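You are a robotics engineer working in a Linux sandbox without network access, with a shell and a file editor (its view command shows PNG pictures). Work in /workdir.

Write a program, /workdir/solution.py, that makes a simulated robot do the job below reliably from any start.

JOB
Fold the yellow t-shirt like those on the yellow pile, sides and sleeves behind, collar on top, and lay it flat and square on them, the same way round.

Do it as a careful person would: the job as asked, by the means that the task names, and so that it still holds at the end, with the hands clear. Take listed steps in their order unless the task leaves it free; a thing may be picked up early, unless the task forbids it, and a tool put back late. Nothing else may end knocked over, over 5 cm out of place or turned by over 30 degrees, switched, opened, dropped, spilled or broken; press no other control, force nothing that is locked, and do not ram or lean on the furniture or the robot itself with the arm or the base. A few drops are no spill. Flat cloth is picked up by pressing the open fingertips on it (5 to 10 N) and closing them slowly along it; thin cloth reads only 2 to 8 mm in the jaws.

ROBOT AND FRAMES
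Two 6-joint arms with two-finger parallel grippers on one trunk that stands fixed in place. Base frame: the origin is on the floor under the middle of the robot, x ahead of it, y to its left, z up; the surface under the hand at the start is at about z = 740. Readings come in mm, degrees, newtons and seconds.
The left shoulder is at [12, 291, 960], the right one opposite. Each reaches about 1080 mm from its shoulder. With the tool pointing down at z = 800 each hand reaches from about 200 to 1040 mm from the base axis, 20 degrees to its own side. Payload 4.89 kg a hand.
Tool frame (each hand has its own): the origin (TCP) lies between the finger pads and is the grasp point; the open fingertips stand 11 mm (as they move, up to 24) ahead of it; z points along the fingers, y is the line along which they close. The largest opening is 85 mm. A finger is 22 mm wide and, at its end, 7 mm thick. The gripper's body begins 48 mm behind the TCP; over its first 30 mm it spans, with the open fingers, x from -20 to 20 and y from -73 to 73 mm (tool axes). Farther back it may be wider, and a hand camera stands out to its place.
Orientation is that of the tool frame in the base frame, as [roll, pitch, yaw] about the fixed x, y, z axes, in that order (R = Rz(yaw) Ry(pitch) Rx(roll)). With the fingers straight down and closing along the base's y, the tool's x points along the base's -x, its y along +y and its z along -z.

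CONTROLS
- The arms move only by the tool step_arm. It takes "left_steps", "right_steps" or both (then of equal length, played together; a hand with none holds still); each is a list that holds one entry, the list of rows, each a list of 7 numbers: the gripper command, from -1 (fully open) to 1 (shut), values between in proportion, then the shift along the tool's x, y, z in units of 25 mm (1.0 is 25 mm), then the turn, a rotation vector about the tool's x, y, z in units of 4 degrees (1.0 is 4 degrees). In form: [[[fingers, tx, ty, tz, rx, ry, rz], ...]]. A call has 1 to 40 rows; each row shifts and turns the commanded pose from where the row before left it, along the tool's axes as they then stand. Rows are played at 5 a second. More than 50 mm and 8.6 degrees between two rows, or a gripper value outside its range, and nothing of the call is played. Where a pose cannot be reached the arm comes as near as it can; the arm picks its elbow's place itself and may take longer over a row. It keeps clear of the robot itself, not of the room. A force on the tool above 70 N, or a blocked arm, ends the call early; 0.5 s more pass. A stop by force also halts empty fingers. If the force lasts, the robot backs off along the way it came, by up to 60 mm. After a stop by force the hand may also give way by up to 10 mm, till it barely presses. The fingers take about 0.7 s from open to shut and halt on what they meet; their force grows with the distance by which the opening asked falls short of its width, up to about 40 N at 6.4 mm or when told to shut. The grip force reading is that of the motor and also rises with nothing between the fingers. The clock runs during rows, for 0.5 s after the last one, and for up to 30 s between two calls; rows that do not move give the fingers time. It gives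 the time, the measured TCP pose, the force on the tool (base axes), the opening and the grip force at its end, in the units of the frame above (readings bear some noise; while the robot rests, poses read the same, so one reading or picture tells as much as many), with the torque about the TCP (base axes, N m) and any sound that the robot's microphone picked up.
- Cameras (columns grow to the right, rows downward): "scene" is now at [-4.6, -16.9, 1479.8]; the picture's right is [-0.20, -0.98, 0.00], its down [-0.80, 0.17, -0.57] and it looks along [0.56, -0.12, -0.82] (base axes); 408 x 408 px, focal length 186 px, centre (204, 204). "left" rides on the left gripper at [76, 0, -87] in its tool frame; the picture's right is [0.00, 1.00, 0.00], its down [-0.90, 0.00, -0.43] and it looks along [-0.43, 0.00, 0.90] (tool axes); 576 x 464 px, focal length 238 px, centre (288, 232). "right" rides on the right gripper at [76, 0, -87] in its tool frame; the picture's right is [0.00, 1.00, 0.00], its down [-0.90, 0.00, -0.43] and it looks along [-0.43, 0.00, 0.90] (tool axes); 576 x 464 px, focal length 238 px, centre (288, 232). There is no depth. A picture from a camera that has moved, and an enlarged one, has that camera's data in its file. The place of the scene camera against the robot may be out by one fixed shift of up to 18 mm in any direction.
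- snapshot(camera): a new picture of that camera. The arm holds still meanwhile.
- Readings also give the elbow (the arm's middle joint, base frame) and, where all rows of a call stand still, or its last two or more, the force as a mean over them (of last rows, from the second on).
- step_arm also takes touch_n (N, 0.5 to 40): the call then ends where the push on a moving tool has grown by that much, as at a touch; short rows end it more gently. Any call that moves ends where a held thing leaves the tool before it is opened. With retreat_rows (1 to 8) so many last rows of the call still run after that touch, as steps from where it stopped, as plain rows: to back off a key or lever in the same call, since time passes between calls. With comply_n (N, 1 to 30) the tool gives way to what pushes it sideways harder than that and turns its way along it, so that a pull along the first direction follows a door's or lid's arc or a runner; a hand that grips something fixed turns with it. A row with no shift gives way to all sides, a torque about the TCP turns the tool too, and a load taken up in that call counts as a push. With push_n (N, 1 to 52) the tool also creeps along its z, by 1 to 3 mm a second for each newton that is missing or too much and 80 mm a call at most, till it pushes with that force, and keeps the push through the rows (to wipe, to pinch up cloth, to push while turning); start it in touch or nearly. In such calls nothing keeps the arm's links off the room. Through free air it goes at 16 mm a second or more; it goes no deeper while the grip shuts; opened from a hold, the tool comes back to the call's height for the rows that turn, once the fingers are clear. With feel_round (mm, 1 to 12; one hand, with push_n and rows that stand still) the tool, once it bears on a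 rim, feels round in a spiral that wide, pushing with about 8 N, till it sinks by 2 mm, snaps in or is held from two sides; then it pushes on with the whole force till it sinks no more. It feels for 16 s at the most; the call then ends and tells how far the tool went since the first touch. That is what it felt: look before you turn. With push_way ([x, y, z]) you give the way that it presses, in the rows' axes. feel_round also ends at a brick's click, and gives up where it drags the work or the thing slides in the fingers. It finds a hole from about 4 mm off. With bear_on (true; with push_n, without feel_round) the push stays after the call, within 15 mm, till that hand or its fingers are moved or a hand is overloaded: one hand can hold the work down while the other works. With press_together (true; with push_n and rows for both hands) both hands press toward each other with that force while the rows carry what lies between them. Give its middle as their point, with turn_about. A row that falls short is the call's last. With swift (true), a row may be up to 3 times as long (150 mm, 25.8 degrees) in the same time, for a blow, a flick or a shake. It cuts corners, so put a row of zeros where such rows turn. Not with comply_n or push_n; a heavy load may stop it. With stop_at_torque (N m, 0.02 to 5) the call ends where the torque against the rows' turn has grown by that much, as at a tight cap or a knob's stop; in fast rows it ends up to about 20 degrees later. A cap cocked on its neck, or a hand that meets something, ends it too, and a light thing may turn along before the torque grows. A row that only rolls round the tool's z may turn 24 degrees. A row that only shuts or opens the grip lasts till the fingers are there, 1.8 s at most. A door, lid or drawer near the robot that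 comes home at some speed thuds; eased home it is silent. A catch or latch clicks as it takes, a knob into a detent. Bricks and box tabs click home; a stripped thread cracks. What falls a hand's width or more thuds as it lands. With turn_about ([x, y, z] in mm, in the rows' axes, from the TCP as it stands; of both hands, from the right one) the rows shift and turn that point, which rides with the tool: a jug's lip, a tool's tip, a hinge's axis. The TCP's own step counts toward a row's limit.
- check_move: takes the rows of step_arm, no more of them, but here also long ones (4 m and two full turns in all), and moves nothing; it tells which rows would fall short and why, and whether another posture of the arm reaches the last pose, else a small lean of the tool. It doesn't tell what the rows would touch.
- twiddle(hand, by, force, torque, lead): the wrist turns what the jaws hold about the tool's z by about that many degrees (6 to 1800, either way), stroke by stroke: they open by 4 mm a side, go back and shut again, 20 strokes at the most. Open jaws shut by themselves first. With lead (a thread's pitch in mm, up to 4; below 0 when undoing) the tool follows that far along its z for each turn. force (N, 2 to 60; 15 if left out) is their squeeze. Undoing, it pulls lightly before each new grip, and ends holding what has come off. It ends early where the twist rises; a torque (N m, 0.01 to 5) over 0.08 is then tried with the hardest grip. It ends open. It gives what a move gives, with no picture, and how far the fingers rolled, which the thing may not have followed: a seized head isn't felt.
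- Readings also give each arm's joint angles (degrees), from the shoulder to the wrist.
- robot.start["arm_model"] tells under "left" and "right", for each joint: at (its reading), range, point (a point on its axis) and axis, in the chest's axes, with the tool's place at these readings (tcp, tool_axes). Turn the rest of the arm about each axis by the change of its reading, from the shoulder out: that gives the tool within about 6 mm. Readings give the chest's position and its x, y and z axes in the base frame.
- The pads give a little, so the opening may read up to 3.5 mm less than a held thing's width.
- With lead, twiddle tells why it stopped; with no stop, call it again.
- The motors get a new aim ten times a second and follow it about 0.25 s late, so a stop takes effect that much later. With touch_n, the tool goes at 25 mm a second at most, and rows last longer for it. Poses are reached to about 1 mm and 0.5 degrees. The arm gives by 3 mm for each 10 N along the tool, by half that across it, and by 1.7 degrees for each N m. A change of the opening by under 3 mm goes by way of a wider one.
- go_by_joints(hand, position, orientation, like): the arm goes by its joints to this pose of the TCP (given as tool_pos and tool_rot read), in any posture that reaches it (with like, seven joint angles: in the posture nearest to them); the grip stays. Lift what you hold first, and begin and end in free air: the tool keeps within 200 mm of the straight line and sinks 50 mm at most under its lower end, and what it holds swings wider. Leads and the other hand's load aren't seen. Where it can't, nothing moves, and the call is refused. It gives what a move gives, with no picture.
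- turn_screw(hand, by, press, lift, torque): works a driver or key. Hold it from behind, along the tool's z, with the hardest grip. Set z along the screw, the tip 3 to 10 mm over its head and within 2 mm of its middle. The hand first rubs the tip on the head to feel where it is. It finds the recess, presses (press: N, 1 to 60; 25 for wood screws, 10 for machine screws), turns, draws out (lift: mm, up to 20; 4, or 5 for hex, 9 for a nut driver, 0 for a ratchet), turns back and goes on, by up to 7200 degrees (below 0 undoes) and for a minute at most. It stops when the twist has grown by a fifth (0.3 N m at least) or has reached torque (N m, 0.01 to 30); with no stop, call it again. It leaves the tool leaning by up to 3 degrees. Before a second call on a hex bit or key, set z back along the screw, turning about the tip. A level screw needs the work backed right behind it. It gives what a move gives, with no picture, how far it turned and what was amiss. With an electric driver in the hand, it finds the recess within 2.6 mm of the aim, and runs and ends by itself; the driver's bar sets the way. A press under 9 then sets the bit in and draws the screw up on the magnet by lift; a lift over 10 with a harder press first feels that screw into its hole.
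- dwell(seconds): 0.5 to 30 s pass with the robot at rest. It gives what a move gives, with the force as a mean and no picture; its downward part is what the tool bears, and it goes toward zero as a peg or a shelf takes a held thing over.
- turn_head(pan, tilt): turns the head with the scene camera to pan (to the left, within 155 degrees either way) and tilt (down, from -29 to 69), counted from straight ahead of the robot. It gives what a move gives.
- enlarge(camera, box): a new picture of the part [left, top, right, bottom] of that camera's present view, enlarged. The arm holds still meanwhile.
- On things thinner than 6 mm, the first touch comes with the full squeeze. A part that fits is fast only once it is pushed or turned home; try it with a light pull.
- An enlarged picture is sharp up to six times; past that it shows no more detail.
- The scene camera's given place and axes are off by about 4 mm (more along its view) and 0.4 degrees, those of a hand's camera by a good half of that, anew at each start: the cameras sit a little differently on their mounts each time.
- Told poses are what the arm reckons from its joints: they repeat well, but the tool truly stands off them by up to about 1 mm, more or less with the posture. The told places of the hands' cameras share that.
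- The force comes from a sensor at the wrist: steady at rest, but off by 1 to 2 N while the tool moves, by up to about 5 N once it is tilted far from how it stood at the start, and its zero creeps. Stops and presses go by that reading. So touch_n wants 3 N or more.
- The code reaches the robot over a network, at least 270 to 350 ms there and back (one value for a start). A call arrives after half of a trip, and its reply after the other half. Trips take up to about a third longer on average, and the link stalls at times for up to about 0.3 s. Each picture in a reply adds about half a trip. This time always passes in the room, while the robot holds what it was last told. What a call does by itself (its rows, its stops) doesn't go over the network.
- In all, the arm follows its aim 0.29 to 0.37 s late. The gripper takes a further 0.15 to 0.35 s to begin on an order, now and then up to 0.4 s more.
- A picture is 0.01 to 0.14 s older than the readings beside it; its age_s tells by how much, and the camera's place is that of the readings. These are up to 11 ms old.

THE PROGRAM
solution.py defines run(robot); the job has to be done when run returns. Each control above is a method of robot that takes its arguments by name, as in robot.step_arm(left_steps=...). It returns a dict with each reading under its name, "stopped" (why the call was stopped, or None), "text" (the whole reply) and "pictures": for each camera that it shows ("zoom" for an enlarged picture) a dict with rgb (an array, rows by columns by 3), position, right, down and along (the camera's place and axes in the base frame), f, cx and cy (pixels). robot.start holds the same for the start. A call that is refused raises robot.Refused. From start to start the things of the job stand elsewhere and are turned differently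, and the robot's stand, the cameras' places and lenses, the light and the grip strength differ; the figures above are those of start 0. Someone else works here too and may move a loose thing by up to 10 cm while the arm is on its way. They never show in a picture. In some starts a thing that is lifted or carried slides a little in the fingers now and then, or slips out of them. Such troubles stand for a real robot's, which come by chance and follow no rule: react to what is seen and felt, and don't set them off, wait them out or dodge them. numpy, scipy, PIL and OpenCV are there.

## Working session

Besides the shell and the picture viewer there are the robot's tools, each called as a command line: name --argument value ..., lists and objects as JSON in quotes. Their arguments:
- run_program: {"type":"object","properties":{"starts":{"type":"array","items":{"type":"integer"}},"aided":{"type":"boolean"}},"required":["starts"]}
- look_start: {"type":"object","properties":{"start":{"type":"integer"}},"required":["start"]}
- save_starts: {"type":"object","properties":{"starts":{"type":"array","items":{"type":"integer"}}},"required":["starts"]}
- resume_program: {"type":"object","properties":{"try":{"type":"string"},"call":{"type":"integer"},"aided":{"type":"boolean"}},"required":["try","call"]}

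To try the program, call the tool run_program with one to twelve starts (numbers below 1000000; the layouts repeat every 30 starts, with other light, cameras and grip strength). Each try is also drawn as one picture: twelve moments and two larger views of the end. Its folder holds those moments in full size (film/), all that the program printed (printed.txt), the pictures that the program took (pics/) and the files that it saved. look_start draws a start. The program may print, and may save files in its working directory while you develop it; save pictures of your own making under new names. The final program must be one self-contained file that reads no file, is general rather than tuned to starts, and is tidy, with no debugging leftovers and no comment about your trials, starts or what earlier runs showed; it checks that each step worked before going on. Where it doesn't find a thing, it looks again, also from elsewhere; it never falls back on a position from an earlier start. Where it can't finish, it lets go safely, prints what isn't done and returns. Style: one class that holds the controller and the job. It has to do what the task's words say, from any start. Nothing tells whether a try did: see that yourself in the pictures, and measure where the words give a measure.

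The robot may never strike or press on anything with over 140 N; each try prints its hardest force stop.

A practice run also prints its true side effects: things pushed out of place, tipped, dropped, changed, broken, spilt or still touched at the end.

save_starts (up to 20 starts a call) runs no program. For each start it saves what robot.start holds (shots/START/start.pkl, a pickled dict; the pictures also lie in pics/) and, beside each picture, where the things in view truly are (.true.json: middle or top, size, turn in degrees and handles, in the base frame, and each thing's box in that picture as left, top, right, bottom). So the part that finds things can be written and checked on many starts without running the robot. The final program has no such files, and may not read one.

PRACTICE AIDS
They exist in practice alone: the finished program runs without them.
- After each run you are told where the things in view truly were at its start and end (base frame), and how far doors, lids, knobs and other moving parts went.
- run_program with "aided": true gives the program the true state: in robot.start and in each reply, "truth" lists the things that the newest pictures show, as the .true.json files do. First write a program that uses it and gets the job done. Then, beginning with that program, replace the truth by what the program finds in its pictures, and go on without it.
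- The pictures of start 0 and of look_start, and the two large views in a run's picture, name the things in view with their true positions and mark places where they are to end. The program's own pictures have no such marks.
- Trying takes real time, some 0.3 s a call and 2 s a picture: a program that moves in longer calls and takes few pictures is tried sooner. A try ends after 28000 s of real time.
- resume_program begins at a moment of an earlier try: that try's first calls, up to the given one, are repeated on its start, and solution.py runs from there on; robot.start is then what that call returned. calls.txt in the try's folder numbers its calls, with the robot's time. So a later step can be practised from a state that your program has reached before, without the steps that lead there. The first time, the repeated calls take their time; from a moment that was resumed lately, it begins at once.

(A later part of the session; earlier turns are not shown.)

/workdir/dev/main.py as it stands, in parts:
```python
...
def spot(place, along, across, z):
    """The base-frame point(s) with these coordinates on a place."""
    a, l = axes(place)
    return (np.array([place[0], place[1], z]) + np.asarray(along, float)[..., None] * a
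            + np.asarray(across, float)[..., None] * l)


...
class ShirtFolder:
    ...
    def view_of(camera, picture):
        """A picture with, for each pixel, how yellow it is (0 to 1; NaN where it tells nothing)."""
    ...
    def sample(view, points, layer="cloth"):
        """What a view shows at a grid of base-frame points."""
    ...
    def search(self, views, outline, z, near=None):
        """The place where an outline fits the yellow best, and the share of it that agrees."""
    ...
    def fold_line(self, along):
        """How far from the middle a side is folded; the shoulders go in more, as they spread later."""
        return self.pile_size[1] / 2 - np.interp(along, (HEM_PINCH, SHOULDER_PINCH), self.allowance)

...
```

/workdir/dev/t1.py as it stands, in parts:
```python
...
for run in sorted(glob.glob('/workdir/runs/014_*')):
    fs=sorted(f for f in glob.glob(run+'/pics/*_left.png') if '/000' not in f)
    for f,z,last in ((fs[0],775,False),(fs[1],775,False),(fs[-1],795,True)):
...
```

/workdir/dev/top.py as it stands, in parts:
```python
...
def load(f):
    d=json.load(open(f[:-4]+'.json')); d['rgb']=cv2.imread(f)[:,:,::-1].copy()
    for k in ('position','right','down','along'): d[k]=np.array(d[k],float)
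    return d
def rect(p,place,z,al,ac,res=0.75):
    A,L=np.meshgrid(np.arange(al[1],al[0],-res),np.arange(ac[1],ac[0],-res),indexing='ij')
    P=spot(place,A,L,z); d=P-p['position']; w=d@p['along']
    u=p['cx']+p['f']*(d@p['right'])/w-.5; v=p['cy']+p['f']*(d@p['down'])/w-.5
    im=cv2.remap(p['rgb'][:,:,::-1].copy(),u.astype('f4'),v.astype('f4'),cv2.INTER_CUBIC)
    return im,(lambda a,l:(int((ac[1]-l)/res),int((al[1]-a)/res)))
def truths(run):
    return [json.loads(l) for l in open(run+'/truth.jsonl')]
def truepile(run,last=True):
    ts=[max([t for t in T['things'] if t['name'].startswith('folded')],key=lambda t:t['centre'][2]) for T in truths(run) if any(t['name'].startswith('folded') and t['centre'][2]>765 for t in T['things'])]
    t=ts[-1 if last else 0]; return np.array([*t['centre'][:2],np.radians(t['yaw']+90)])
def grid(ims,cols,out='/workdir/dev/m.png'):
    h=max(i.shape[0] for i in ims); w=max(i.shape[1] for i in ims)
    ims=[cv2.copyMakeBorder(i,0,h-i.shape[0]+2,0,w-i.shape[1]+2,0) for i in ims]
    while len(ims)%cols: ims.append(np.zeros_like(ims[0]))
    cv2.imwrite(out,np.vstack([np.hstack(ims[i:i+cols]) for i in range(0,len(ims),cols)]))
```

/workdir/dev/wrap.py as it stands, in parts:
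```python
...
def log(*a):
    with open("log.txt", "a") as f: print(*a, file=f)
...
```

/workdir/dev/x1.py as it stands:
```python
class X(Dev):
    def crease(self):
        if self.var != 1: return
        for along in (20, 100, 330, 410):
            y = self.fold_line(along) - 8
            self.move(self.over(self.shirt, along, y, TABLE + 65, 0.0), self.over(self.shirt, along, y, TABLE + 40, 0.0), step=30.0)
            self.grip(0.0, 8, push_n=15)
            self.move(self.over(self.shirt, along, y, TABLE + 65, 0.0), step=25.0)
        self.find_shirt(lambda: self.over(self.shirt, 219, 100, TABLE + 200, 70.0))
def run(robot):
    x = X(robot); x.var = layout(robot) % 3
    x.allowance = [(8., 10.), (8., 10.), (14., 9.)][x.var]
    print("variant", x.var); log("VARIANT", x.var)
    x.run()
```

run_program --starts '[0,1,2,4,5,6,7,9,10,11,12,14]' --aided true

```text
start 0: the program ran to its end; ended at 138 s after 68 calls; force stops 0; side effects: none; picture: runs/015_start0/film.png
truly, at the start (base frame, mm): yellow t-shirt middle [506.0, -191.0, 742.0], its own corners (two of the hem, then the upper outer ends) [[261.0, -46.0, 742.0], [290.0, -377.0, 742.0], [642.0, -433.0, 743.0], [598.0, 70.0, 743.0]], the middle of its top edge [708.0, -174.0, 742.0], 100% lying open; leaflet middle [882.0, 120.0, 873.0], turned -90.0 degrees; folded yellow t-shirt middle [529.0, 237.0, 771.0], turned -79.0 degrees; folded yellow t-shirt middle [539.0, 249.0, 750.0], turned -82.0 degrees; grounds cup middle [657.0, 428.0, 774.0], turned -90.0 degrees; water tank middle [743.0, 428.0, 787.0], turned -90.0 degrees; coffee flask middle [570.0, 428.0, 776.0], turned -90.0 degrees
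truly, at the end (base frame, mm): yellow t-shirt middle [508.0, 240.0, 794.0], its own corners (two of the hem, then the upper outer ends) [[593.0, 277.0, 787.0], [620.0, 194.0, 785.0], [527.0, 300.0, 798.0], [521.0, 298.0, 797.0]], the middle of its top edge [624.0, 262.0, 783.0], 28% lying open; folded yellow t-shirt middle [529.0, 237.0, 771.0], turned -79.0 degrees; folded yellow t-shirt middle [539.0, 249.0, 750.0], turned -82.0 degrees; coffee flask middle [570.0, 428.0, 776.0], turned -90.0 degrees; grounds cup middle [657.0, 428.0, 774.0], turned -90.0 degrees; drip needle middle [480.0, 477.0, 792.0], turned 90.0 degrees; water tank middle [743.0, 428.0, 787.0], turned -90.0 degrees; drip needle middle [480.0, 533.0, 792.0], turned 90.0 degrees; leaflet middle [882.0, 120.0, 873.0], turned -90.0 degrees; cork funnel middle [560.0, 515.0, 748.0], turned 90.0 degrees; mesh filter middle [647.0, 515.0, 770.0], turned 90.0 degrees; tank lid middle [733.0, 515.0, 748.0], turned 90.0 degrees; leaflet middle [882.0, -330.0, 873.0], turned -90.0 degrees
variant 0

start 1: the program ran to its end; ended at 173 s after 83 calls; force stops 1, the hardest at 70 N; side effects: none; picture: runs/015_start1/film.png
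truly, at the start (base frame, mm): yellow t-shirt middle [478.0, -222.0, 742.0], its own corners (two of the hem, then the upper outer ends) [[271.0, -25.0, 742.0], [226.0, -355.0, 742.0], [558.0, -487.0, 743.0], [626.0, 13.0, 743.0]], the middle of its top edge [679.0, -249.0, 742.0], 100% lying open; folded yellow t-shirt middle [451.0, 255.0, 771.0], turned -93.0 degrees; leaflet middle [882.0, 120.0, 873.0], turned -90.0 degrees; folded yellow t-shirt middle [461.0, 255.0, 750.0], turned -95.0 degrees
truly, at the end (base frame, mm): yellow t-shirt middle [437.0, 257.0, 795.0], its own corners (two of the hem, then the upper outer ends) [[513.0, 285.0, 787.0], [526.0, 214.0, 785.0], [477.0, 322.0, 796.0], [475.0, 261.0, 786.0]], the middle of its top edge [557.0, 247.0, 783.0], 28% lying open; folded yellow t-shirt middle [452.0, 255.0, 771.0], turned -93.0 degrees; folded yellow t-shirt middle [462.0, 255.0, 750.0], turned -95.0 degrees; drip needle middle [480.0, 477.0, 792.0], turned 90.0 degrees; coffee flask middle [570.0, 428.0, 776.0], turned -90.0 degrees; grounds cup middle [657.0, 428.0, 774.0], turned -90.0 degrees; drip needle middle [480.0, 533.0, 792.0], turned 90.0 degrees; cork funnel middle [560.0, 515.0, 748.0], turned 90.0 degrees; water tank middle [743.0, 428.0, 787.0], turned -90.0 degrees; mesh filter middle [647.0, 515.0, 770.0], turned 90.0 degrees
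variant 1

start 2: the program ran to its end; ended at 142 s after 68 calls; force stops 0; side effects: none; picture: runs/015_start2/film.png
truly, at the start (base frame, mm): yellow t-shirt middle [485.0, -310.0, 742.0], its own corners (two of the hem, then the upper outer ends) [[237.0, -169.0, 742.0], [273.0, -500.0, 742.0], [626.0, -549.0, 743.0], [572.0, -47.0, 743.0]], the middle of its top edge [687.0, -289.0, 742.0], 100% lying open; folded yellow t-shirt middle [487.0, 121.0, 771.0], turned -88.0 degrees; folded yellow t-shirt middle [497.0, 126.0, 750.0], turned -90.0 degrees; leaflet middle [882.0, 20.0, 873.0], turned -90.0 degrees; coffee flask middle [570.0, 328.0, 776.0], turned -90.0 degrees; grounds cup middle [657.0, 328.0, 774.0], turned -90.0 degrees; water tank middle [743.0, 328.0, 787.0], turned -90.0 degrees
truly, at the end (base frame, mm): yellow t-shirt middle [469.0, 129.0, 794.0], its own corners (two of the hem, then the upper outer ends) [[548.0, 167.0, 786.0], [555.0, 102.0, 786.0], [517.0, 160.0, 796.0], [509.0, 179.0, 809.0]], the middle of its top edge [585.0, 135.0, 783.0], 29% lying open; folded yellow t-shirt middle [487.0, 121.0, 771.0], turned -88.0 degrees; folded yellow t-shirt middle [497.0, 126.0, 750.0], turned -90.0 degrees; coffee flask middle [570.0, 328.0, 776.0], turned -90.0 degrees; drip needle middle [480.0, 377.0, 792.0], turned 90.0 degrees; grounds cup middle [657.0, 328.0, 774.0], turned -90.0 degrees; water tank middle [743.0, 328.0, 787.0], turned -90.0 degrees; drip needle middle [480.0, 433.0, 792.0], turned 90.0 degrees; cork funnel middle [560.0, 415.0, 748.0], turned 90.0 degrees; leaflet middle [882.0, 20.0, 873.0], turned -90.0 degrees; mesh filter middle [647.0, 415.0, 770.0], turned 90.0 degrees
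variant 2

start 4: the program ran to its end; ended at 168 s after 83 calls; force stops 1, the hardest at 70 N; side effects: none; picture: runs/015_start4/film.png
truly, at the start (base frame, mm): yellow t-shirt middle [506.0, -227.0, 742.0], its own corners (two of the hem, then the upper outer ends) [[254.0, -93.0, 742.0], [299.0, -423.0, 742.0], [654.0, -462.0, 743.0], [586.0, 38.0, 743.0]], the middle of its top edge [707.0, -200.0, 742.0], 100% lying open; folded yellow t-shirt middle [518.0, 226.0, 771.0], turned -104.0 degrees; folded yellow t-shirt middle [528.0, 226.0, 750.0], turned -107.0 degrees; leaflet middle [882.0, 120.0, 873.0], turned -90.0 degrees; coffee flask middle [570.0, 428.0, 776.0], turned -90.0 degrees; grounds cup middle [657.0, 428.0, 774.0], turned -90.0 degrees
truly, at the end (base frame, mm): yellow t-shirt middle [506.0, 233.0, 794.0], its own corners (two of the hem, then the upper outer ends) [[604.0, 252.0, 789.0], [579.0, 180.0, 786.0], [573.0, 270.0, 797.0], [534.0, 227.0, 786.0]], the middle of its top edge [620.0, 199.0, 783.0], 28% lying open; folded yellow t-shirt middle [519.0, 226.0, 771.0], turned -104.0 degrees; folded yellow t-shirt middle [528.0, 225.0, 750.0], turned -107.0 degrees; coffee flask middle [570.0, 428.0, 776.0], turned -90.0 degrees; grounds cup middle [657.0, 428.0, 774.0], turned -90.0 degrees; drip needle middle [480.0, 477.0, 792.0], turned 90.0 degrees; water tank middle [743.0, 428.0, 787.0], turned -90.0 degrees; leaflet middle [882.0, 120.0, 873.0], turned -90.0 degrees; drip needle middle [480.0, 533.0, 792.0], turned 90.0 degrees; cork funnel middle [560.0, 515.0, 748.0], turned 90.0 degrees; mesh filter middle [647.0, 515.0, 770.0], turned 90.0 degrees; tank lid middle [733.0, 515.0, 748.0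], turned 90.0 degrees
variant 1

start 5: the program ran to its end; ended at 149 s after 69 calls; force stops 0; side effects: none; picture: runs/015_start5/film.png
truly, at the start (base frame, mm): yellow t-shirt middle [513.0, -197.0, 742.0], its own corners (two of the hem, then the upper outer ends) [[313.0, 6.0, 742.0], [257.0, -322.0, 742.0], [584.0, -464.0, 743.0], [668.0, 33.0, 743.0]], the middle of its top edge [713.0, -231.0, 742.0], 100% lying open; folded yellow t-shirt middle [618.0, 230.0, 771.0], turned -78.0 degrees; folded yellow t-shirt middle [629.0, 242.0, 750.0], turned -81.0 degrees; leaflet middle [882.0, 120.0, 873.0], turned -90.0 degrees
truly, at the end (base frame, mm): yellow t-shirt middle [595.0, 225.0, 795.0], its own corners (two of the hem, then the upper outer ends) [[659.0, 254.0, 794.0], [686.0, 198.0, 786.0], [648.0, 290.0, 799.0], [645.0, 216.0, 789.0]], the middle of its top edge [712.0, 248.0, 783.0], 29% lying open; folded yellow t-shirt middle [618.0, 230.0, 771.0], turned -78.0 degrees; folded yellow t-shirt middle [629.0, 242.0, 750.0], turned -81.0 degrees; water tank middle [743.0, 428.0, 787.0], turned -90.0 degrees; leaflet middle [882.0, 120.0, 873.0], turned -90.0 degrees; grounds cup middle [657.0, 428.0, 774.0], turned -90.0 degrees; coffee flask middle [570.0, 428.0, 776.0], turned -90.0 degrees; leaflet middle [882.0, -330.0, 873.0], turned -90.0 degrees; drip needle middle [480.0, 477.0, 792.0], turned 90.0 degrees; mesh filter middle [647.0, 515.0, 770.0], turned 90.0 degrees; tank lid middle [733.0, 515.0, 748.0], turned 90.0 degrees; cork funnel middle [560.0, 515.0, 748.0], turned 90.0 degrees; drip needle middle [480.0, 533.0, 792.0], turned 90.0 degrees
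variant 2

start 6: the program ran to its end; ended at 145 s after 68 calls; force stops 0; side effects: none; picture: runs/015_start6/film.png
truly, at the start (base frame, mm): yellow t-shirt middle [519.0, -224.0, 742.0], its own corners (two of the hem, then the upper outer ends) [[295.0, -48.0, 742.0], [281.0, -380.0, 742.0], [623.0, -481.0, 743.0], [645.0, 23.0, 743.0]], the middle of its top edge [722.0, -233.0, 742.0], 100% lying open; leaflet middle [882.0, 120.0, 873.0], turned -90.0 degrees; folded yellow t-shirt middle [575.0, 257.0, 771.0], turned -100.0 degrees; folded yellow t-shirt middle [585.0, 255.0, 750.0], turned -103.0 degrees; grounds cup middle [657.0, 428.0, 774.0], turned -90.0 degrees; water tank middle [743.0, 428.0, 787.0], turned -90.0 degrees; coffee flask middle [570.0, 428.0, 776.0], turned -90.0 degrees; leaflet middle [882.0, -330.0, 873.0], turned -90.0 degrees
truly, at the end (base frame, mm): yellow t-shirt middle [552.0, 261.0, 795.0], its own corners (two of the hem, then the upper outer ends) [[646.0, 284.0, 791.0], [624.0, 211.0, 795.0], [620.0, 272.0, 794.0], [600.0, 265.0, 804.0]], the middle of its top edge [661.0, 226.0, 783.0], 29% lying open; folded yellow t-shirt middle [575.0, 257.0, 771.0], turned -100.0 degrees; folded yellow t-shirt middle [585.0, 255.0, 750.0], turned -103.0 degrees; coffee flask middle [570.0, 428.0, 776.0], turned -90.0 degrees; grounds cup middle [657.0, 428.0, 774.0], turned -90.0 degrees; water tank middle [743.0, 428.0, 787.0], turned -90.0 degrees; drip needle middle [480.0, 477.0, 792.0], turned 90.0 degrees; leaflet middle [882.0, 120.0, 873.0], turned -90.0 degrees; mesh filter middle [647.0, 515.0, 770.0], turned 90.0 degrees; drip needle middle [480.0, 533.0, 792.0], turned 90.0 degrees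; cork funnel middle [560.0, 515.0, 748.0], turned 90.0 degrees; tank lid middle [733.0, 515.0, 748.0], turned 90.0 degrees
variant 0

start 7: the program ran to its end; ended at 176 s after 83 calls; force stops 0; side effects: none; picture: runs/015_start7/film.png
truly, at the start (base frame, mm): yellow t-shirt middle [486.0, -213.0, 742.0], its own corners (two of the hem, then the upper outer ends) [[296.0, -1.0, 742.0], [224.0, -326.0, 742.0], [544.0, -484.0, 743.0], [652.0, 9.0, 743.0]], the middle of its top edge [684.0, -257.0, 742.0], 100% lying open; folded yellow t-shirt middle [582.0, 236.0, 771.0], turned -75.0 degrees; folded yellow t-shirt middle [592.0, 249.0, 750.0], turned -78.0 degrees; leaflet middle [882.0, 120.0, 873.0], turned -90.0 degrees
truly, at the end (base frame, mm): yellow t-shirt middle [565.0, 238.0, 793.0], its own corners (two of the hem, then the upper outer ends) [[641.0, 289.0, 788.0], [665.0, 194.0, 785.0], [602.0, 307.0, 797.0], [603.0, 227.0, 786.0]], the middle of its top edge [680.0, 263.0, 783.0], 29% lying open; folded yellow t-shirt middle [582.0, 236.0, 771.0], turned -75.0 degrees; folded yellow t-shirt middle [592.0, 249.0, 750.0], turned -78.0 degrees; grounds cup middle [657.0, 428.0, 774.0], turned -90.0 degrees; coffee flask middle [570.0, 428.0, 776.0], turned -90.0 degrees; water tank middle [743.0, 428.0, 787.0], turned -90.0 degrees; leaflet middle [882.0, 120.0, 873.0], turned -90.0 degrees; drip needle middle [480.0, 477.0, 792.0], turned 90.0 degrees; leaflet middle [882.0, -330.0, 873.0], turned -90.0 degrees; mesh filter middle [647.0, 515.0, 770.0], turned 90.0 degrees; drip needle middle [480.0, 533.0, 792.0], turned 90.0 degrees; cork funnel middle [560.0, 515.0, 748.0], turned 90.0 degrees; tank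 lid middle [733.0, 515.0, 748.0], turned 90.0 degrees
variant 1

start 9: the program ran to its end; ended at 143 s after 68 calls; force stops 0; side effects: none; picture: runs/015_start9/film.png
truly, at the start (base frame, mm): yellow t-shirt middle [496.0, -228.0, 742.0], its own corners (two of the hem, then the upper outer ends) [[288.0, -32.0, 742.0], [245.0, -363.0, 742.0], [577.0, -493.0, 743.0], [643.0, 8.0, 743.0]], the middle of its top edge [697.0, -254.0, 742.0], 100% lying open; folded yellow t-shirt middle [428.0, 228.0, 771.0], turned -102.0 degrees; folded yellow t-shirt middle [438.0, 226.0, 750.0], turned -105.0 degrees; leaflet middle [882.0, 120.0, 873.0], turned -90.0 degrees
truly, at the end (base frame, mm): yellow t-shirt middle [413.0, 236.0, 793.0], its own corners (two of the hem, then the upper outer ends) [[526.0, 298.0, 786.0], [501.0, 179.0, 790.0], [463.0, 279.0, 797.0], [437.0, 212.0, 786.0]], the middle of its top edge [525.0, 212.0, 783.0], 30% lying open; folded yellow t-shirt middle [429.0, 228.0, 771.0], turned -102.0 degrees; folded yellow t-shirt middle [439.0, 226.0, 750.0], turned -105.0 degrees; drip needle middle [480.0, 477.0, 792.0], turned 90.0 degrees; coffee flask middle [570.0, 428.0, 776.0], turned -90.0 degrees; grounds cup middle [657.0, 428.0, 774.0], turned -90.0 degrees; drip needle middle [480.0, 533.0, 792.0], turned 90.0 degrees; cork funnel middle [560.0, 515.0, 748.0], turned 90.0 degrees; water tank middle [743.0, 428.0, 787.0], turned -90.0 degrees; mesh filter middle [647.0, 515.0, 770.0], turned 90.0 degrees
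variant 0

start 10: the program ran to its end; ended at 170 s after 83 calls; force stops 0; side effects: none; picture: runs/015_start10/film.png
truly, at the start (base frame, mm): yellow t-shirt middle [551.0, -188.0, 742.0], its own corners (two of the hem, then the upper outer ends) [[326.0, -14.0, 742.0], [314.0, -346.0, 742.0], [657.0, -444.0, 743.0], [675.0, 60.0, 743.0]], the middle of its top edge [754.0, -195.0, 742.0], 100% lying open; folded yellow t-shirt middle [615.0, 220.0, 771.0], turned -82.0 degrees; folded yellow t-shirt middle [626.0, 230.0, 750.0], turned -84.0 degrees
truly, at the end (base frame, mm): yellow t-shirt middle [593.0, 224.0, 793.0], its own corners (two of the hem, then the upper outer ends) [[678.0, 289.0, 786.0], [694.0, 213.0, 788.0], [616.0, 292.0, 794.0], [630.0, 229.0, 786.0]], the middle of its top edge [709.0, 234.0, 783.0], 27% lying open; folded yellow t-shirt middle [615.0, 220.0, 771.0], turned -82.0 degrees; folded yellow t-shirt middle [626.0, 230.0, 750.0], turned -84.0 degrees; coffee flask middle [620.0, 428.0, 776.0], turned -90.0 degrees; grounds cup middle [707.0, 428.0, 774.0], turned -90.0 degrees; water tank middle [793.0, 428.0, 787.0], turned -90.0 degrees; leaflet middle [932.0, 120.0, 873.0], turned -90.0 degrees; drip needle middle [530.0, 477.0, 792.0], turned 90.0 degrees; leaflet middle [932.0, -330.0, 873.0], turned -90.0 degrees; mesh filter middle [697.0, 515.0, 770.0], turned 90.0 degrees; drip needle middle [530.0, 533.0, 792.0], turned 90.0 degrees; cork funnel middle [610.0, 515.0, 748.0], turned 90.0 degrees; tank lid middle [783.0, 515.0, 748.0], turned 90.0 degrees
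variant 1

start 11: the program ran to its end; ended at 142 s after 68 calls; force stops 0; side effects: none; picture: runs/015_start11/film.png
truly, at the start (base frame, mm): yellow t-shirt middle [548.0, -302.0, 742.0], its own corners (two of the hem, then the upper outer ends) [[289.0, -182.0, 742.0], [352.0, -509.0, 742.0], [709.0, -528.0, 743.0], [613.0, -32.0, 743.0]], the middle of its top edge [747.0, -263.0, 742.0], 100% lying open; folded yellow t-shirt middle [594.0, 131.0, 771.0], turned -96.0 degrees; folded yellow t-shirt middle [604.0, 129.0, 750.0], turned -98.0 degrees; leaflet middle [932.0, 20.0, 873.0], turned -90.0 degrees
truly, at the end (base frame, mm): yellow t-shirt middle [575.0, 130.0, 795.0], its own corners (two of the hem, then the upper outer ends) [[664.0, 146.0, 787.0], [658.0, 97.0, 792.0], [651.0, 121.0, 788.0], [638.0, 134.0, 793.0]], the middle of its top edge [681.0, 107.0, 783.0], 28% lying open; folded yellow t-shirt middle [595.0, 131.0, 771.0], turned -96.0 degrees; folded yellow t-shirt middle [604.0, 129.0, 750.0], turned -98.0 degrees; coffee flask middle [620.0, 328.0, 776.0], turned -90.0 degrees; grounds cup middle [707.0, 328.0, 774.0], turned -90.0 degrees; drip needle middle [530.0, 377.0, 792.0], turned 90.0 degrees; water tank middle [793.0, 328.0, 787.0], turned -90.0 degrees; leaflet middle [932.0, 20.0, 873.0], turned -90.0 degrees; drip needle middle [530.0, 433.0, 792.0], turned 90.0 degrees; mesh filter middle [697.0, 415.0, 770.0], turned 90.0 degrees; cork funnel middle [610.0, 415.0, 748.0], turned 90.0 degrees; tank lid middle [783.0, 415.0, 748.0], turned 90.0 degrees
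variant 2

start 12: the program ran to its end; ended at 137 s after 68 calls; force stops 0; side effects: none; picture: runs/015_start12/film.png
truly, at the start (base frame, mm): yellow t-shirt middle [502.0, -225.0, 742.0], its own corners (two of the hem, then the upper outer ends) [[261.0, -73.0, 742.0], [281.0, -406.0, 742.0], [632.0, -470.0, 743.0], [601.0, 33.0, 743.0]], the middle of its top edge [705.0, -213.0, 742.0], 100% lying open; folded yellow t-shirt middle [580.0, 234.0, 771.0], turned -78.0 degrees; folded yellow t-shirt middle [591.0, 246.0, 750.0], turned -80.0 degrees; leaflet middle [882.0, 120.0, 873.0], turned -90.0 degrees
truly, at the end (base frame, mm): yellow t-shirt middle [563.0, 235.0, 794.0], its own corners (two of the hem, then the upper outer ends) [[640.0, 270.0, 793.0], [659.0, 221.0, 792.0], [617.0, 266.0, 798.0], [613.0, 272.0, 804.0]], the middle of its top edge [671.0, 252.0, 783.0], 28% lying open; folded yellow t-shirt middle [580.0, 234.0, 771.0], turned -78.0 degrees; folded yellow t-shirt middle [591.0, 246.0, 750.0], turned -80.0 degrees; grounds cup middle [657.0, 428.0, 774.0], turned -90.0 degrees; coffee flask middle [570.0, 428.0, 776.0], turned -90.0 degrees; water tank middle [743.0, 428.0, 787.0], turned -90.0 degrees; leaflet middle [882.0, 120.0, 873.0], turned -90.0 degrees; drip needle middle [480.0, 477.0, 792.0], turned 90.0 degrees; leaflet middle [882.0, -330.0, 873.0], turned -90.0 degrees; mesh filter middle [647.0, 515.0, 770.0], turned 90.0 degrees; drip needle middle [480.0, 533.0, 792.0], turned 90.0 degrees; cork funnel middle [560.0, 515.0, 748.0], turned 90.0 degrees; tank lid middle [733.0, 515.0, 748.0], turned 90.0 degrees
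variant 0

start 14: the program ran to its end; ended at 133 s after 68 calls; force stops 0; side effects: none; picture: runs/015_start14/film.png
truly, at the start (base frame, mm): yellow t-shirt middle [451.0, -169.0, 742.0], its own corners (two of the hem, then the upper outer ends) [[224.0, 4.0, 742.0], [215.0, -329.0, 742.0], [559.0, -424.0, 743.0], [573.0, 80.0, 743.0]], the middle of its top edge [654.0, -175.0, 742.0], 100% lying open; leaflet middle [882.0, 120.0, 873.0], turned -90.0 degrees; folded yellow t-shirt middle [544.0, 245.0, 771.0], turned -95.0 degrees; folded yellow t-shirt middle [554.0, 244.0, 750.0], turned -98.0 degrees; grounds cup middle [657.0, 428.0, 774.0], turned -90.0 degrees; water tank middle [743.0, 428.0, 787.0], turned -90.0 degrees; coffee flask middle [570.0, 428.0, 776.0], turned -90.0 degrees
truly, at the end (base frame, mm): yellow t-shirt middle [526.0, 250.0, 794.0], its own corners (two of the hem, then the upper outer ends) [[608.0, 279.0, 788.0], [613.0, 195.0, 784.0], [586.0, 303.0, 802.0], [564.0, 257.0, 786.0]], the middle of its top edge [640.0, 242.0, 783.0], 30% lying open; folded yellow t-shirt middle [544.0, 246.0, 771.0], turned -95.0 degrees; folded yellow t-shirt middle [554.0, 244.0, 750.0], turned -98.0 degrees; coffee flask middle [570.0, 428.0, 776.0], turned -90.0 degrees; grounds cup middle [657.0, 428.0, 774.0], turned -90.0 degrees; drip needle middle [480.0, 477.0, 792.0], turned 90.0 degrees; water tank middle [743.0, 428.0, 787.0], turned -90.0 degrees; leaflet middle [882.0, 120.0, 873.0], turned -90.0 degrees; drip needle middle [480.0, 533.0, 792.0], turned 90.0 degrees; mesh filter middle [647.0, 515.0, 770.0], turned 90.0 degrees; cork funnel middle [560.0, 515.0, 748.0], turned 90.0 degrees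; tank lid middle [733.0, 515.0, 748.0], turned 90.0 degrees
variant 2
```

```bash
cd /workdir
cat > dev/ends.py <<'EOF'
from top import *
import re
ims=[]
runs=[r for p in sys.argv[1:] for r in glob.glob(f'/workdir/runs/{p}*')]
def var(r):
    m=re.search(r'VARIANT (\S+)',open(r+'/log.txt').read()) if os.path.exists(r+'/log.txt') else None
    return m.group(1) if m else ''
for run in sorted(runs,key=lambda r:(var(r),int(r.split('start')[1]))):
    f=sorted(glob.glob(run+'/pics/*_left.png'))[-1]
    try: pl=truepile(run)
    except Exception as e: print(run,e); continue
    p=load(f); im,px=rect(p,pl,788,(-150,150),(-135,135),0.8)
    v=ShirtFolder.view_of('x',p); A,L=np.meshgrid(np.arange(-160,160.),np.arange(-150,150.),indexing='ij')
    m=(np.nan_to_num(ShirtFolder.sample(v,spot(pl,A,L,788)))>0.5).astype('u1')
    ct=max(cv2.findContours(m,0,1)[0],key=len); m=cv2.drawContours(np.zeros_like(m),[ct],0,1,-1)>0
    w=lambda a0,a1:(int(L[m&(A>a0)&(A<a1)].max()),int(L[m&(A>a0)&(A<a1)].min())) if (m&(A>a0)&(A<a1)).any() else None
    T=[t for T in truths(run) for t in T['things'] if t['name']=='yellow t-shirt'][-1]
    print(run.split('/')[-1],'v',var(run),'along',int(A[m].min()),int(A[m].max()),'across: fold',w(-100,-60),'mid',w(-30,30),'shoulder',w(40,100),'top',T['top_z']-782)
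    cv2.rectangle(im,px(114.5,94.5),px(-114.5,-94.5),(255,0,0),1); cv2.putText(im,run.split('start')[1]+' v'+var(run),(3,14),0,.5,(255,255,255)); ims.append(im)
grid(ims,4)
EOF
cd dev; python3 ends.py 015; grep -h STOP ../runs/015_start[14]/log.txt | grep -v touch_n; grep -h "^PILE" -A1 ../runs/015*/log.txt | grep -v '^--' | cut -c1-130
```

```text
015_start0 v 0 along -125 111 across: fold (93, -81) mid (103, -97) shoulder (105, -97) top 34.0
015_start6 v 0 along -129 103 across: fold (99, -90) mid (101, -96) shoulder (100, -93) top 35.0
015_start9 v 0 along -120 116 across: fold (95, -94) mid (107, -96) shoulder (108, -96) top 33.0
015_start12 v 0 along -125 111 across: fold (95, -89) mid (104, -100) shoulder (104, -104) top 36.0
015_start1 v 1 along -119 118 across: fold (92, -97) mid (97, -94) shoulder (100, -95) top 33.0
015_start4 v 1 along -121 117 across: fold (98, -86) mid (103, -88) shoulder (104, -89) top 33.0
015_start7 v 1 along -123 113 across: fold (101, -85) mid (107, -98) shoulder (108, -103) top 30.0
015_start10 v 1 along -126 110 across: fold (93, -84) mid (101, -86) shoulder (103, -86) top 31.0
015_start2 v 2 along -125 116 across: fold (94, -87) mid (110, -87) shoulder (112, -89) top 38.0
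015_start5 v 2 along -134 110 across: fold (93, -93) mid (100, -100) shoulder (104, -97) top 33.0
015_start11 v 2 along -127 97 across: fold (83, -97) mid (95, -102) shoulder (98, -107) top 36.0
015_start14 v 2 along -124 115 across: fold (93, -99) mid (104, -106) shoulder (107, -103) top 33.0
   .39 t81.5 n8 {'push_n': 15} | l [ 273 -105  768] Fz2 w0.0 g30 | r [ 291 -246  768] Fz24 w0.0 g30 STOP stopped in row 8 (right hand): the force on the tool passed its limit at 70 N (the readings are from after the stop) 
PILE t13.9 [522.27 239.28   0.19] 0.804 780.9 [209.53 180.71] 184 [1.34 6.15]
     TRUE pile [529.0, 237.0, 771.0] 11.0 in est frame [[6, -3, 31]] dturn 0.3
PILE t14.7 [444.93 254.91  -0.04] 0.81 776.9 [214.43 183.88] 184 [1.73 5.98]
     TRUE pile [452.0, 255.0, 771.0] -3.0 in est frame [[7, 0, 31]] dturn -0.8
PILE t14.4 [609.26 221.     0.15] 0.812 780.1 [211.84 182.34] 184 [1.53 6.12]
     TRUE pile [615.0, 220.0, 771.0] 8.0 in est frame [[6, -2, 31]] dturn -0.7
PILE t13.5 [587.17 131.52  -0.1 ] 0.785 780.7 [209.41 180.32] 184 [1.43 5.93]
     TRUE pile [595.0, 131.0, 771.0] -6.0 in est frame [[8, 0, 31]] dturn -0.4
PILE t14.1 [576.   233.74   0.22] 0.849 780.5 [213.49 183.49] 184 [1.61 6.13]
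     TRUE pile [580.0, 234.0, 771.0] 12.0 in est frame [[4, -1, 31]] dturn -0.7
PILE t13.1 [538.94 244.95  -0.08] 0.833 781.3 [213.33 183.4 ] 184 [1.64 6.08]
     TRUE pile [544.0, 245.0, 771.0] -5.0 in est frame [[5, 0, 31]] dturn -0.5
PILE t13.7 [482.14 121.66   0.05] 0.818 779.2 [213.66 183.35] 184 [1.67 6.01]
     TRUE pile [487.0, 121.0, 771.0] 2.0 in est frame [[5, -1, 31]] dturn -0.8
PILE t14.2 [514.33 231.4   -0.24] 0.858 776.9 [213.84 184.19] 188 [1.71 6.91]
     TRUE pile [519.0, 226.0, 771.0] -14.0 in est frame [[6, -4, 31]] dturn 0.1
PILE t13.7 [609.21 230.08   0.21] 0.857 780.5 [212.6  183.11] 184 [1.68 6.14]
     TRUE pile [618.0, 230.0, 771.0] 12.0 in est frame [[9, -2, 31]] dturn -0.3
PILE t13.5 [569.97 263.04  -0.17] 0.824 779.5 [213.31 183.43] 184 [1.75 6.05]
     TRUE pile [575.0, 257.0, 771.0] -10.0 in est frame [[6, -5, 31]] dturn -0.1
PILE t14.5 [575.36 236.87   0.27] 0.846 778.7 [213.76 183.66] 184 [1.79 6.15]
     TRUE pile [582.0, 236.0, 771.0] 15.0 in est frame [[6, -3, 31]] dturn -0.2
PILE t13.9 [426.28 228.27  -0.2 ] 0.83 775.7 [214.06 184.07] 187 [1.78 6.54]
     TRUE pile [429.0, 228.0, 771.0] -12.0 in est frame [[3, 0, 31]] dturn -0.5
```

View /workdir/dev/m.png

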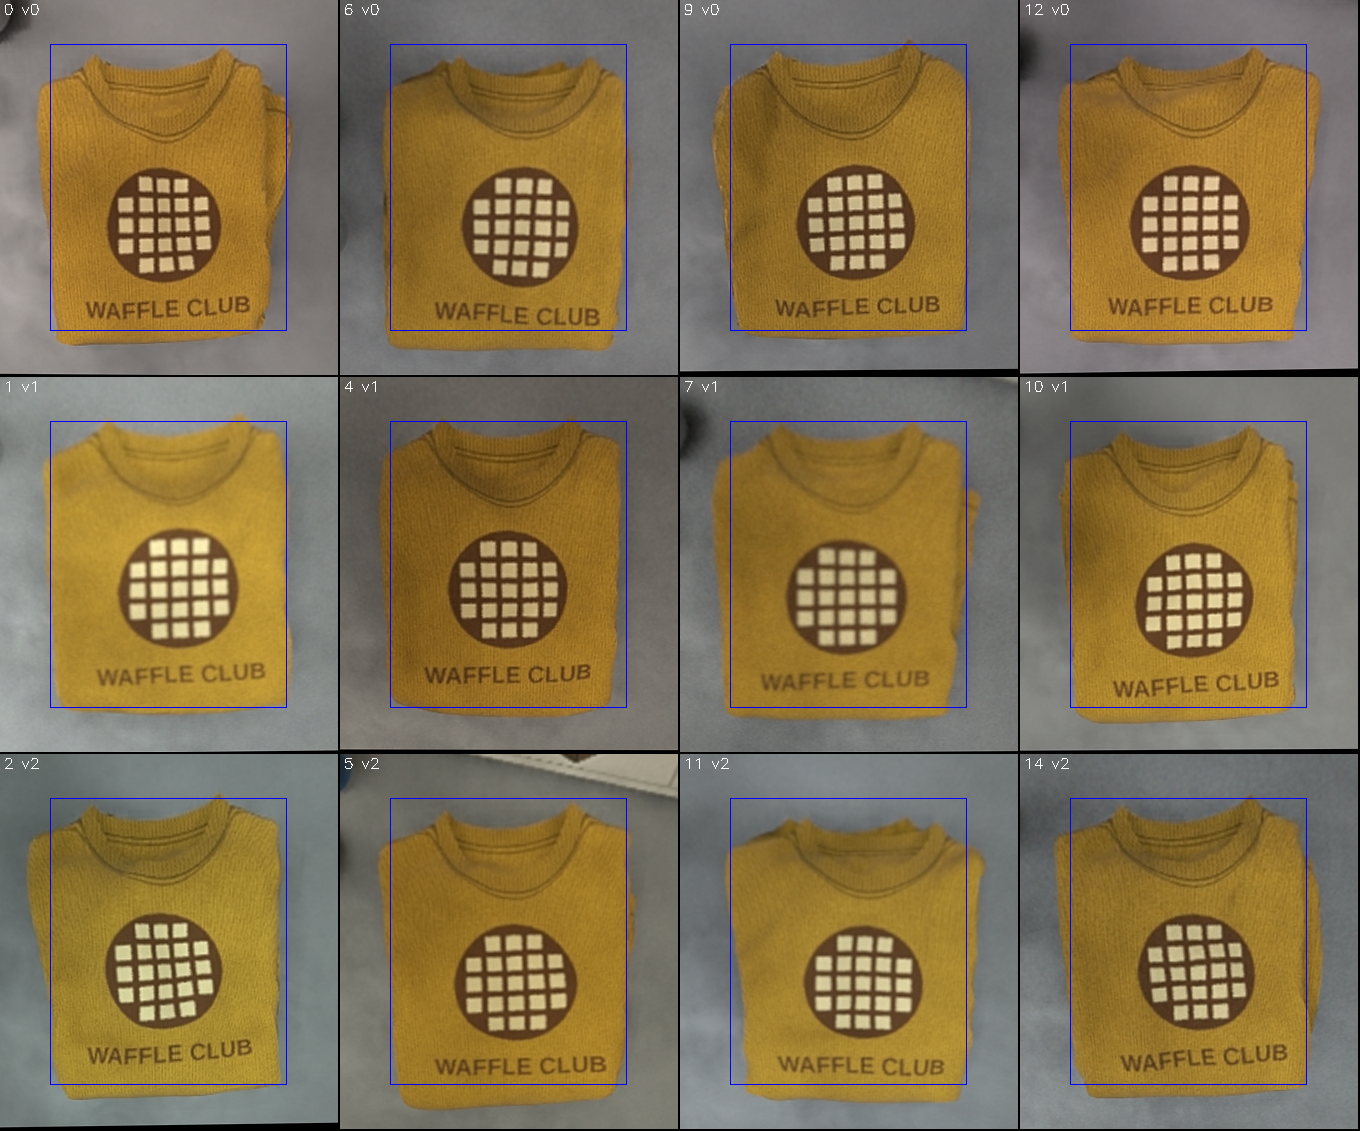

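```bash
cd /workdir/dev; cat > stages.py <<'EOF'
import re,glob,sys,ast,numpy as np
for run in sorted([r for p in sys.argv[1:] for r in glob.glob(f'/workdir/runs/{p}*')],key=lambda r:(int(r.split('start')[1])%3,int(r.split('start')[1]))):
    L=open(run+'/log.txt').read().split('\n'); out=[]; tag=None; n={}
    for l in L:
        if re.match('[A-Z]',l): tag=l.split(' t')[0]; n[tag]=n.get(tag,0)+1
        m=re.match(r'\s+TRUE shirt own (.*) neck (.*) outline (.*) top (\S+)',l)
        if m:
            own,neck,ol=[np.array(ast.literal_eval(x)) for x in m.groups()[:3]]
            k=tag+str(n[tag])
            if k in('SHIRT2','SHIRT3','SHIRT4','LIFTED3','END1'):
                o=ol[np.argsort(ol[:,0])]
                out.append(f"{k[0]}{k[-1]} hem{own[0,1]:4d}{own[1,1]:4d} slL{own[3,1]:4d} slR{own[2,1]:4d} [{o[:2,1].max()},{o[:2,1].min()}|{o[2:,1].max()},{o[2:,1].min()}]")
    print(run.split('start')[1].rjust(2),'  '.join(out))
EOF
python3 stages.py 015
cat > t2.py <<'EOF'
from top import *
ims=[]
for s in (0,12,2,14):
    run=f'/workdir/runs/015_start{s}'
    fs=sorted(glob.glob(run+'/pics/*.png')); names=[os.path.basename(f) for f in fs]
    L=[f for f in fs if f.endswith('left.png')]; R=[f for f in fs if f.endswith('right.png')]
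    for f in (L[7],L[9],L[10]): ims.append(cv2.imread(f)[:380,40:540])
grid(ims,3)
EOF
python3 t2.py
```

```text
 0 S2 hem  10-169 slL -69 slR-255 [77,-169|52,-255]  S3 hem  12 -22 slL  41 slR  39 [79,-81|80,-81]  L3 hem  18 -62 slL  47 slR  44 [74,-92|80,-83]  E1 hem  27 -60 slL  61 slR  62 [86,-72|103,-73]
 6 S2 hem  20-170 slL -71 slR-254 [79,-170|54,-254]  S3 hem  28 -23 slL  35 slR  30 [85,-91|84,-84]  L3 hem  37 -36 slL  28 slR  24 [83,-90|91,-93]  E1 hem  39 -37 slL  12 slR  23 [91,-78|91,-95]
 9 S2 hem  40-166 slL -72 slR-251 [86,-166|56,-251]  S3 hem  54 -20 slL -59 slR  61 [100,-90|80,-81]  L3 hem  79 -32 slL -20 slR  58 [99,-80|73,-83]  E1 hem  89 -33 slL -14 slR  57 [87,-87|106,-91]
12 S2 hem  10-167 slL -73 slR-255 [78,-167|52,-255]  S3 hem  20 -15 slL  55 slR  34 [89,-83|86,-80]  L3 hem  18 -27 slL  24 slR  14 [72,-82|83,-87]  E1 hem  23 -29 slL  30 slR  24 [90,-79|100,-99]
 1 S2 hem  10-162 slL -65 slR-254 [78,-162|83,-254]  S3 hem  24 -37 slL -53 slR  63 [84,-94|92,-79]  S4 hem  25 -41 slL -50 slR  66 [84,-98|98,-74]  L3 hem  30 -33 slL  11 slR  67 [76,-78|93,-79]  E1 hem  33 -37 slL   7 slR  68 [83,-91|97,-82]
 4 S2 hem  18-171 slL -59 slR-255 [75,-171|84,-255]  S3 hem  12 -12 slL -60 slR  53 [73,-85|86,-80]  S4 hem  13 -11 slL -61 slR  53 [80,-88|88,-84]  L3 hem  40 -28 slL   0 slR  48 [79,-84|85,-91]  E1 hem  46 -30 slL   5 slR  56 [88,-79|96,-90]
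 7 S2 hem  16-166 slL -68 slR-256 [74,-166|50,-256]  S3 hem  28  -7 slL -56 slR  64 [85,-81|81,-58]  S4 hem  25  -7 slL -53 slR  65 [87,-84|85,-77]  L3 hem  32 -45 slL -14 slR  60 [80,-77|96,-90]  E1 hem  36 -62 slL -14 slR  63 [92,-76|103,-88]
10 S2 hem  29-168 slL -61 slR-257 [76,-168|50,-257]  S3 hem  30  -9 slL -53 slR  56 [86,-86|83,-78]  S4 hem  30 -15 slL -50 slR  59 [87,-94|90,-75]  L3 hem  47 -21 slL   0 slR  61 [87,-87|83,-81]  E1 hem  60 -18 slL   7 slR  71 [84,-82|97,-77]
 2 S2 hem   5-166 slL -70 slR-253 [74,-166|54,-253]  S3 hem  22  -9 slL  62 slR  36 [87,-77|84,-83]  L3 hem  37 -19 slL  60 slR  38 [94,-71|90,-80]  E1 hem  44 -21 slL  57 slR  38 [78,-82|107,-85]
 5 S2 hem   4-167 slL -75 slR-256 [74,-167|51,-256]  S3 hem   9 -10 slL   3 slR  67 [78,-84|83,-67]  L3 hem  11 -35 slL  -1 slR  50 [70,-85|55,-76]  E1 hem  15 -45 slL -19 slR  52 [81,-79|97,-98]
11 S2 hem   5-160 slL -72 slR-250 [74,-160|78,-250]  S3 hem  16 -12 slL  39 slR  20 [84,-83|78,-75]  L3 hem  19 -23 slL  13 slR   1 [76,-80|81,-81]  E1 hem  22 -27 slL   7 slR  -4 [81,-84|100,-102]
14 S2 hem   5-165 slL -68 slR-254 [74,-165|83,-254]  S3 hem  20 -19 slL  -2 slR  74 [79,-86|100,-79]  L3 hem  34 -36 slL  16 slR  61 [83,-85|92,-76]  E1 hem  38 -45 slL  13 slR  60 [79,-86|108,-83]
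```

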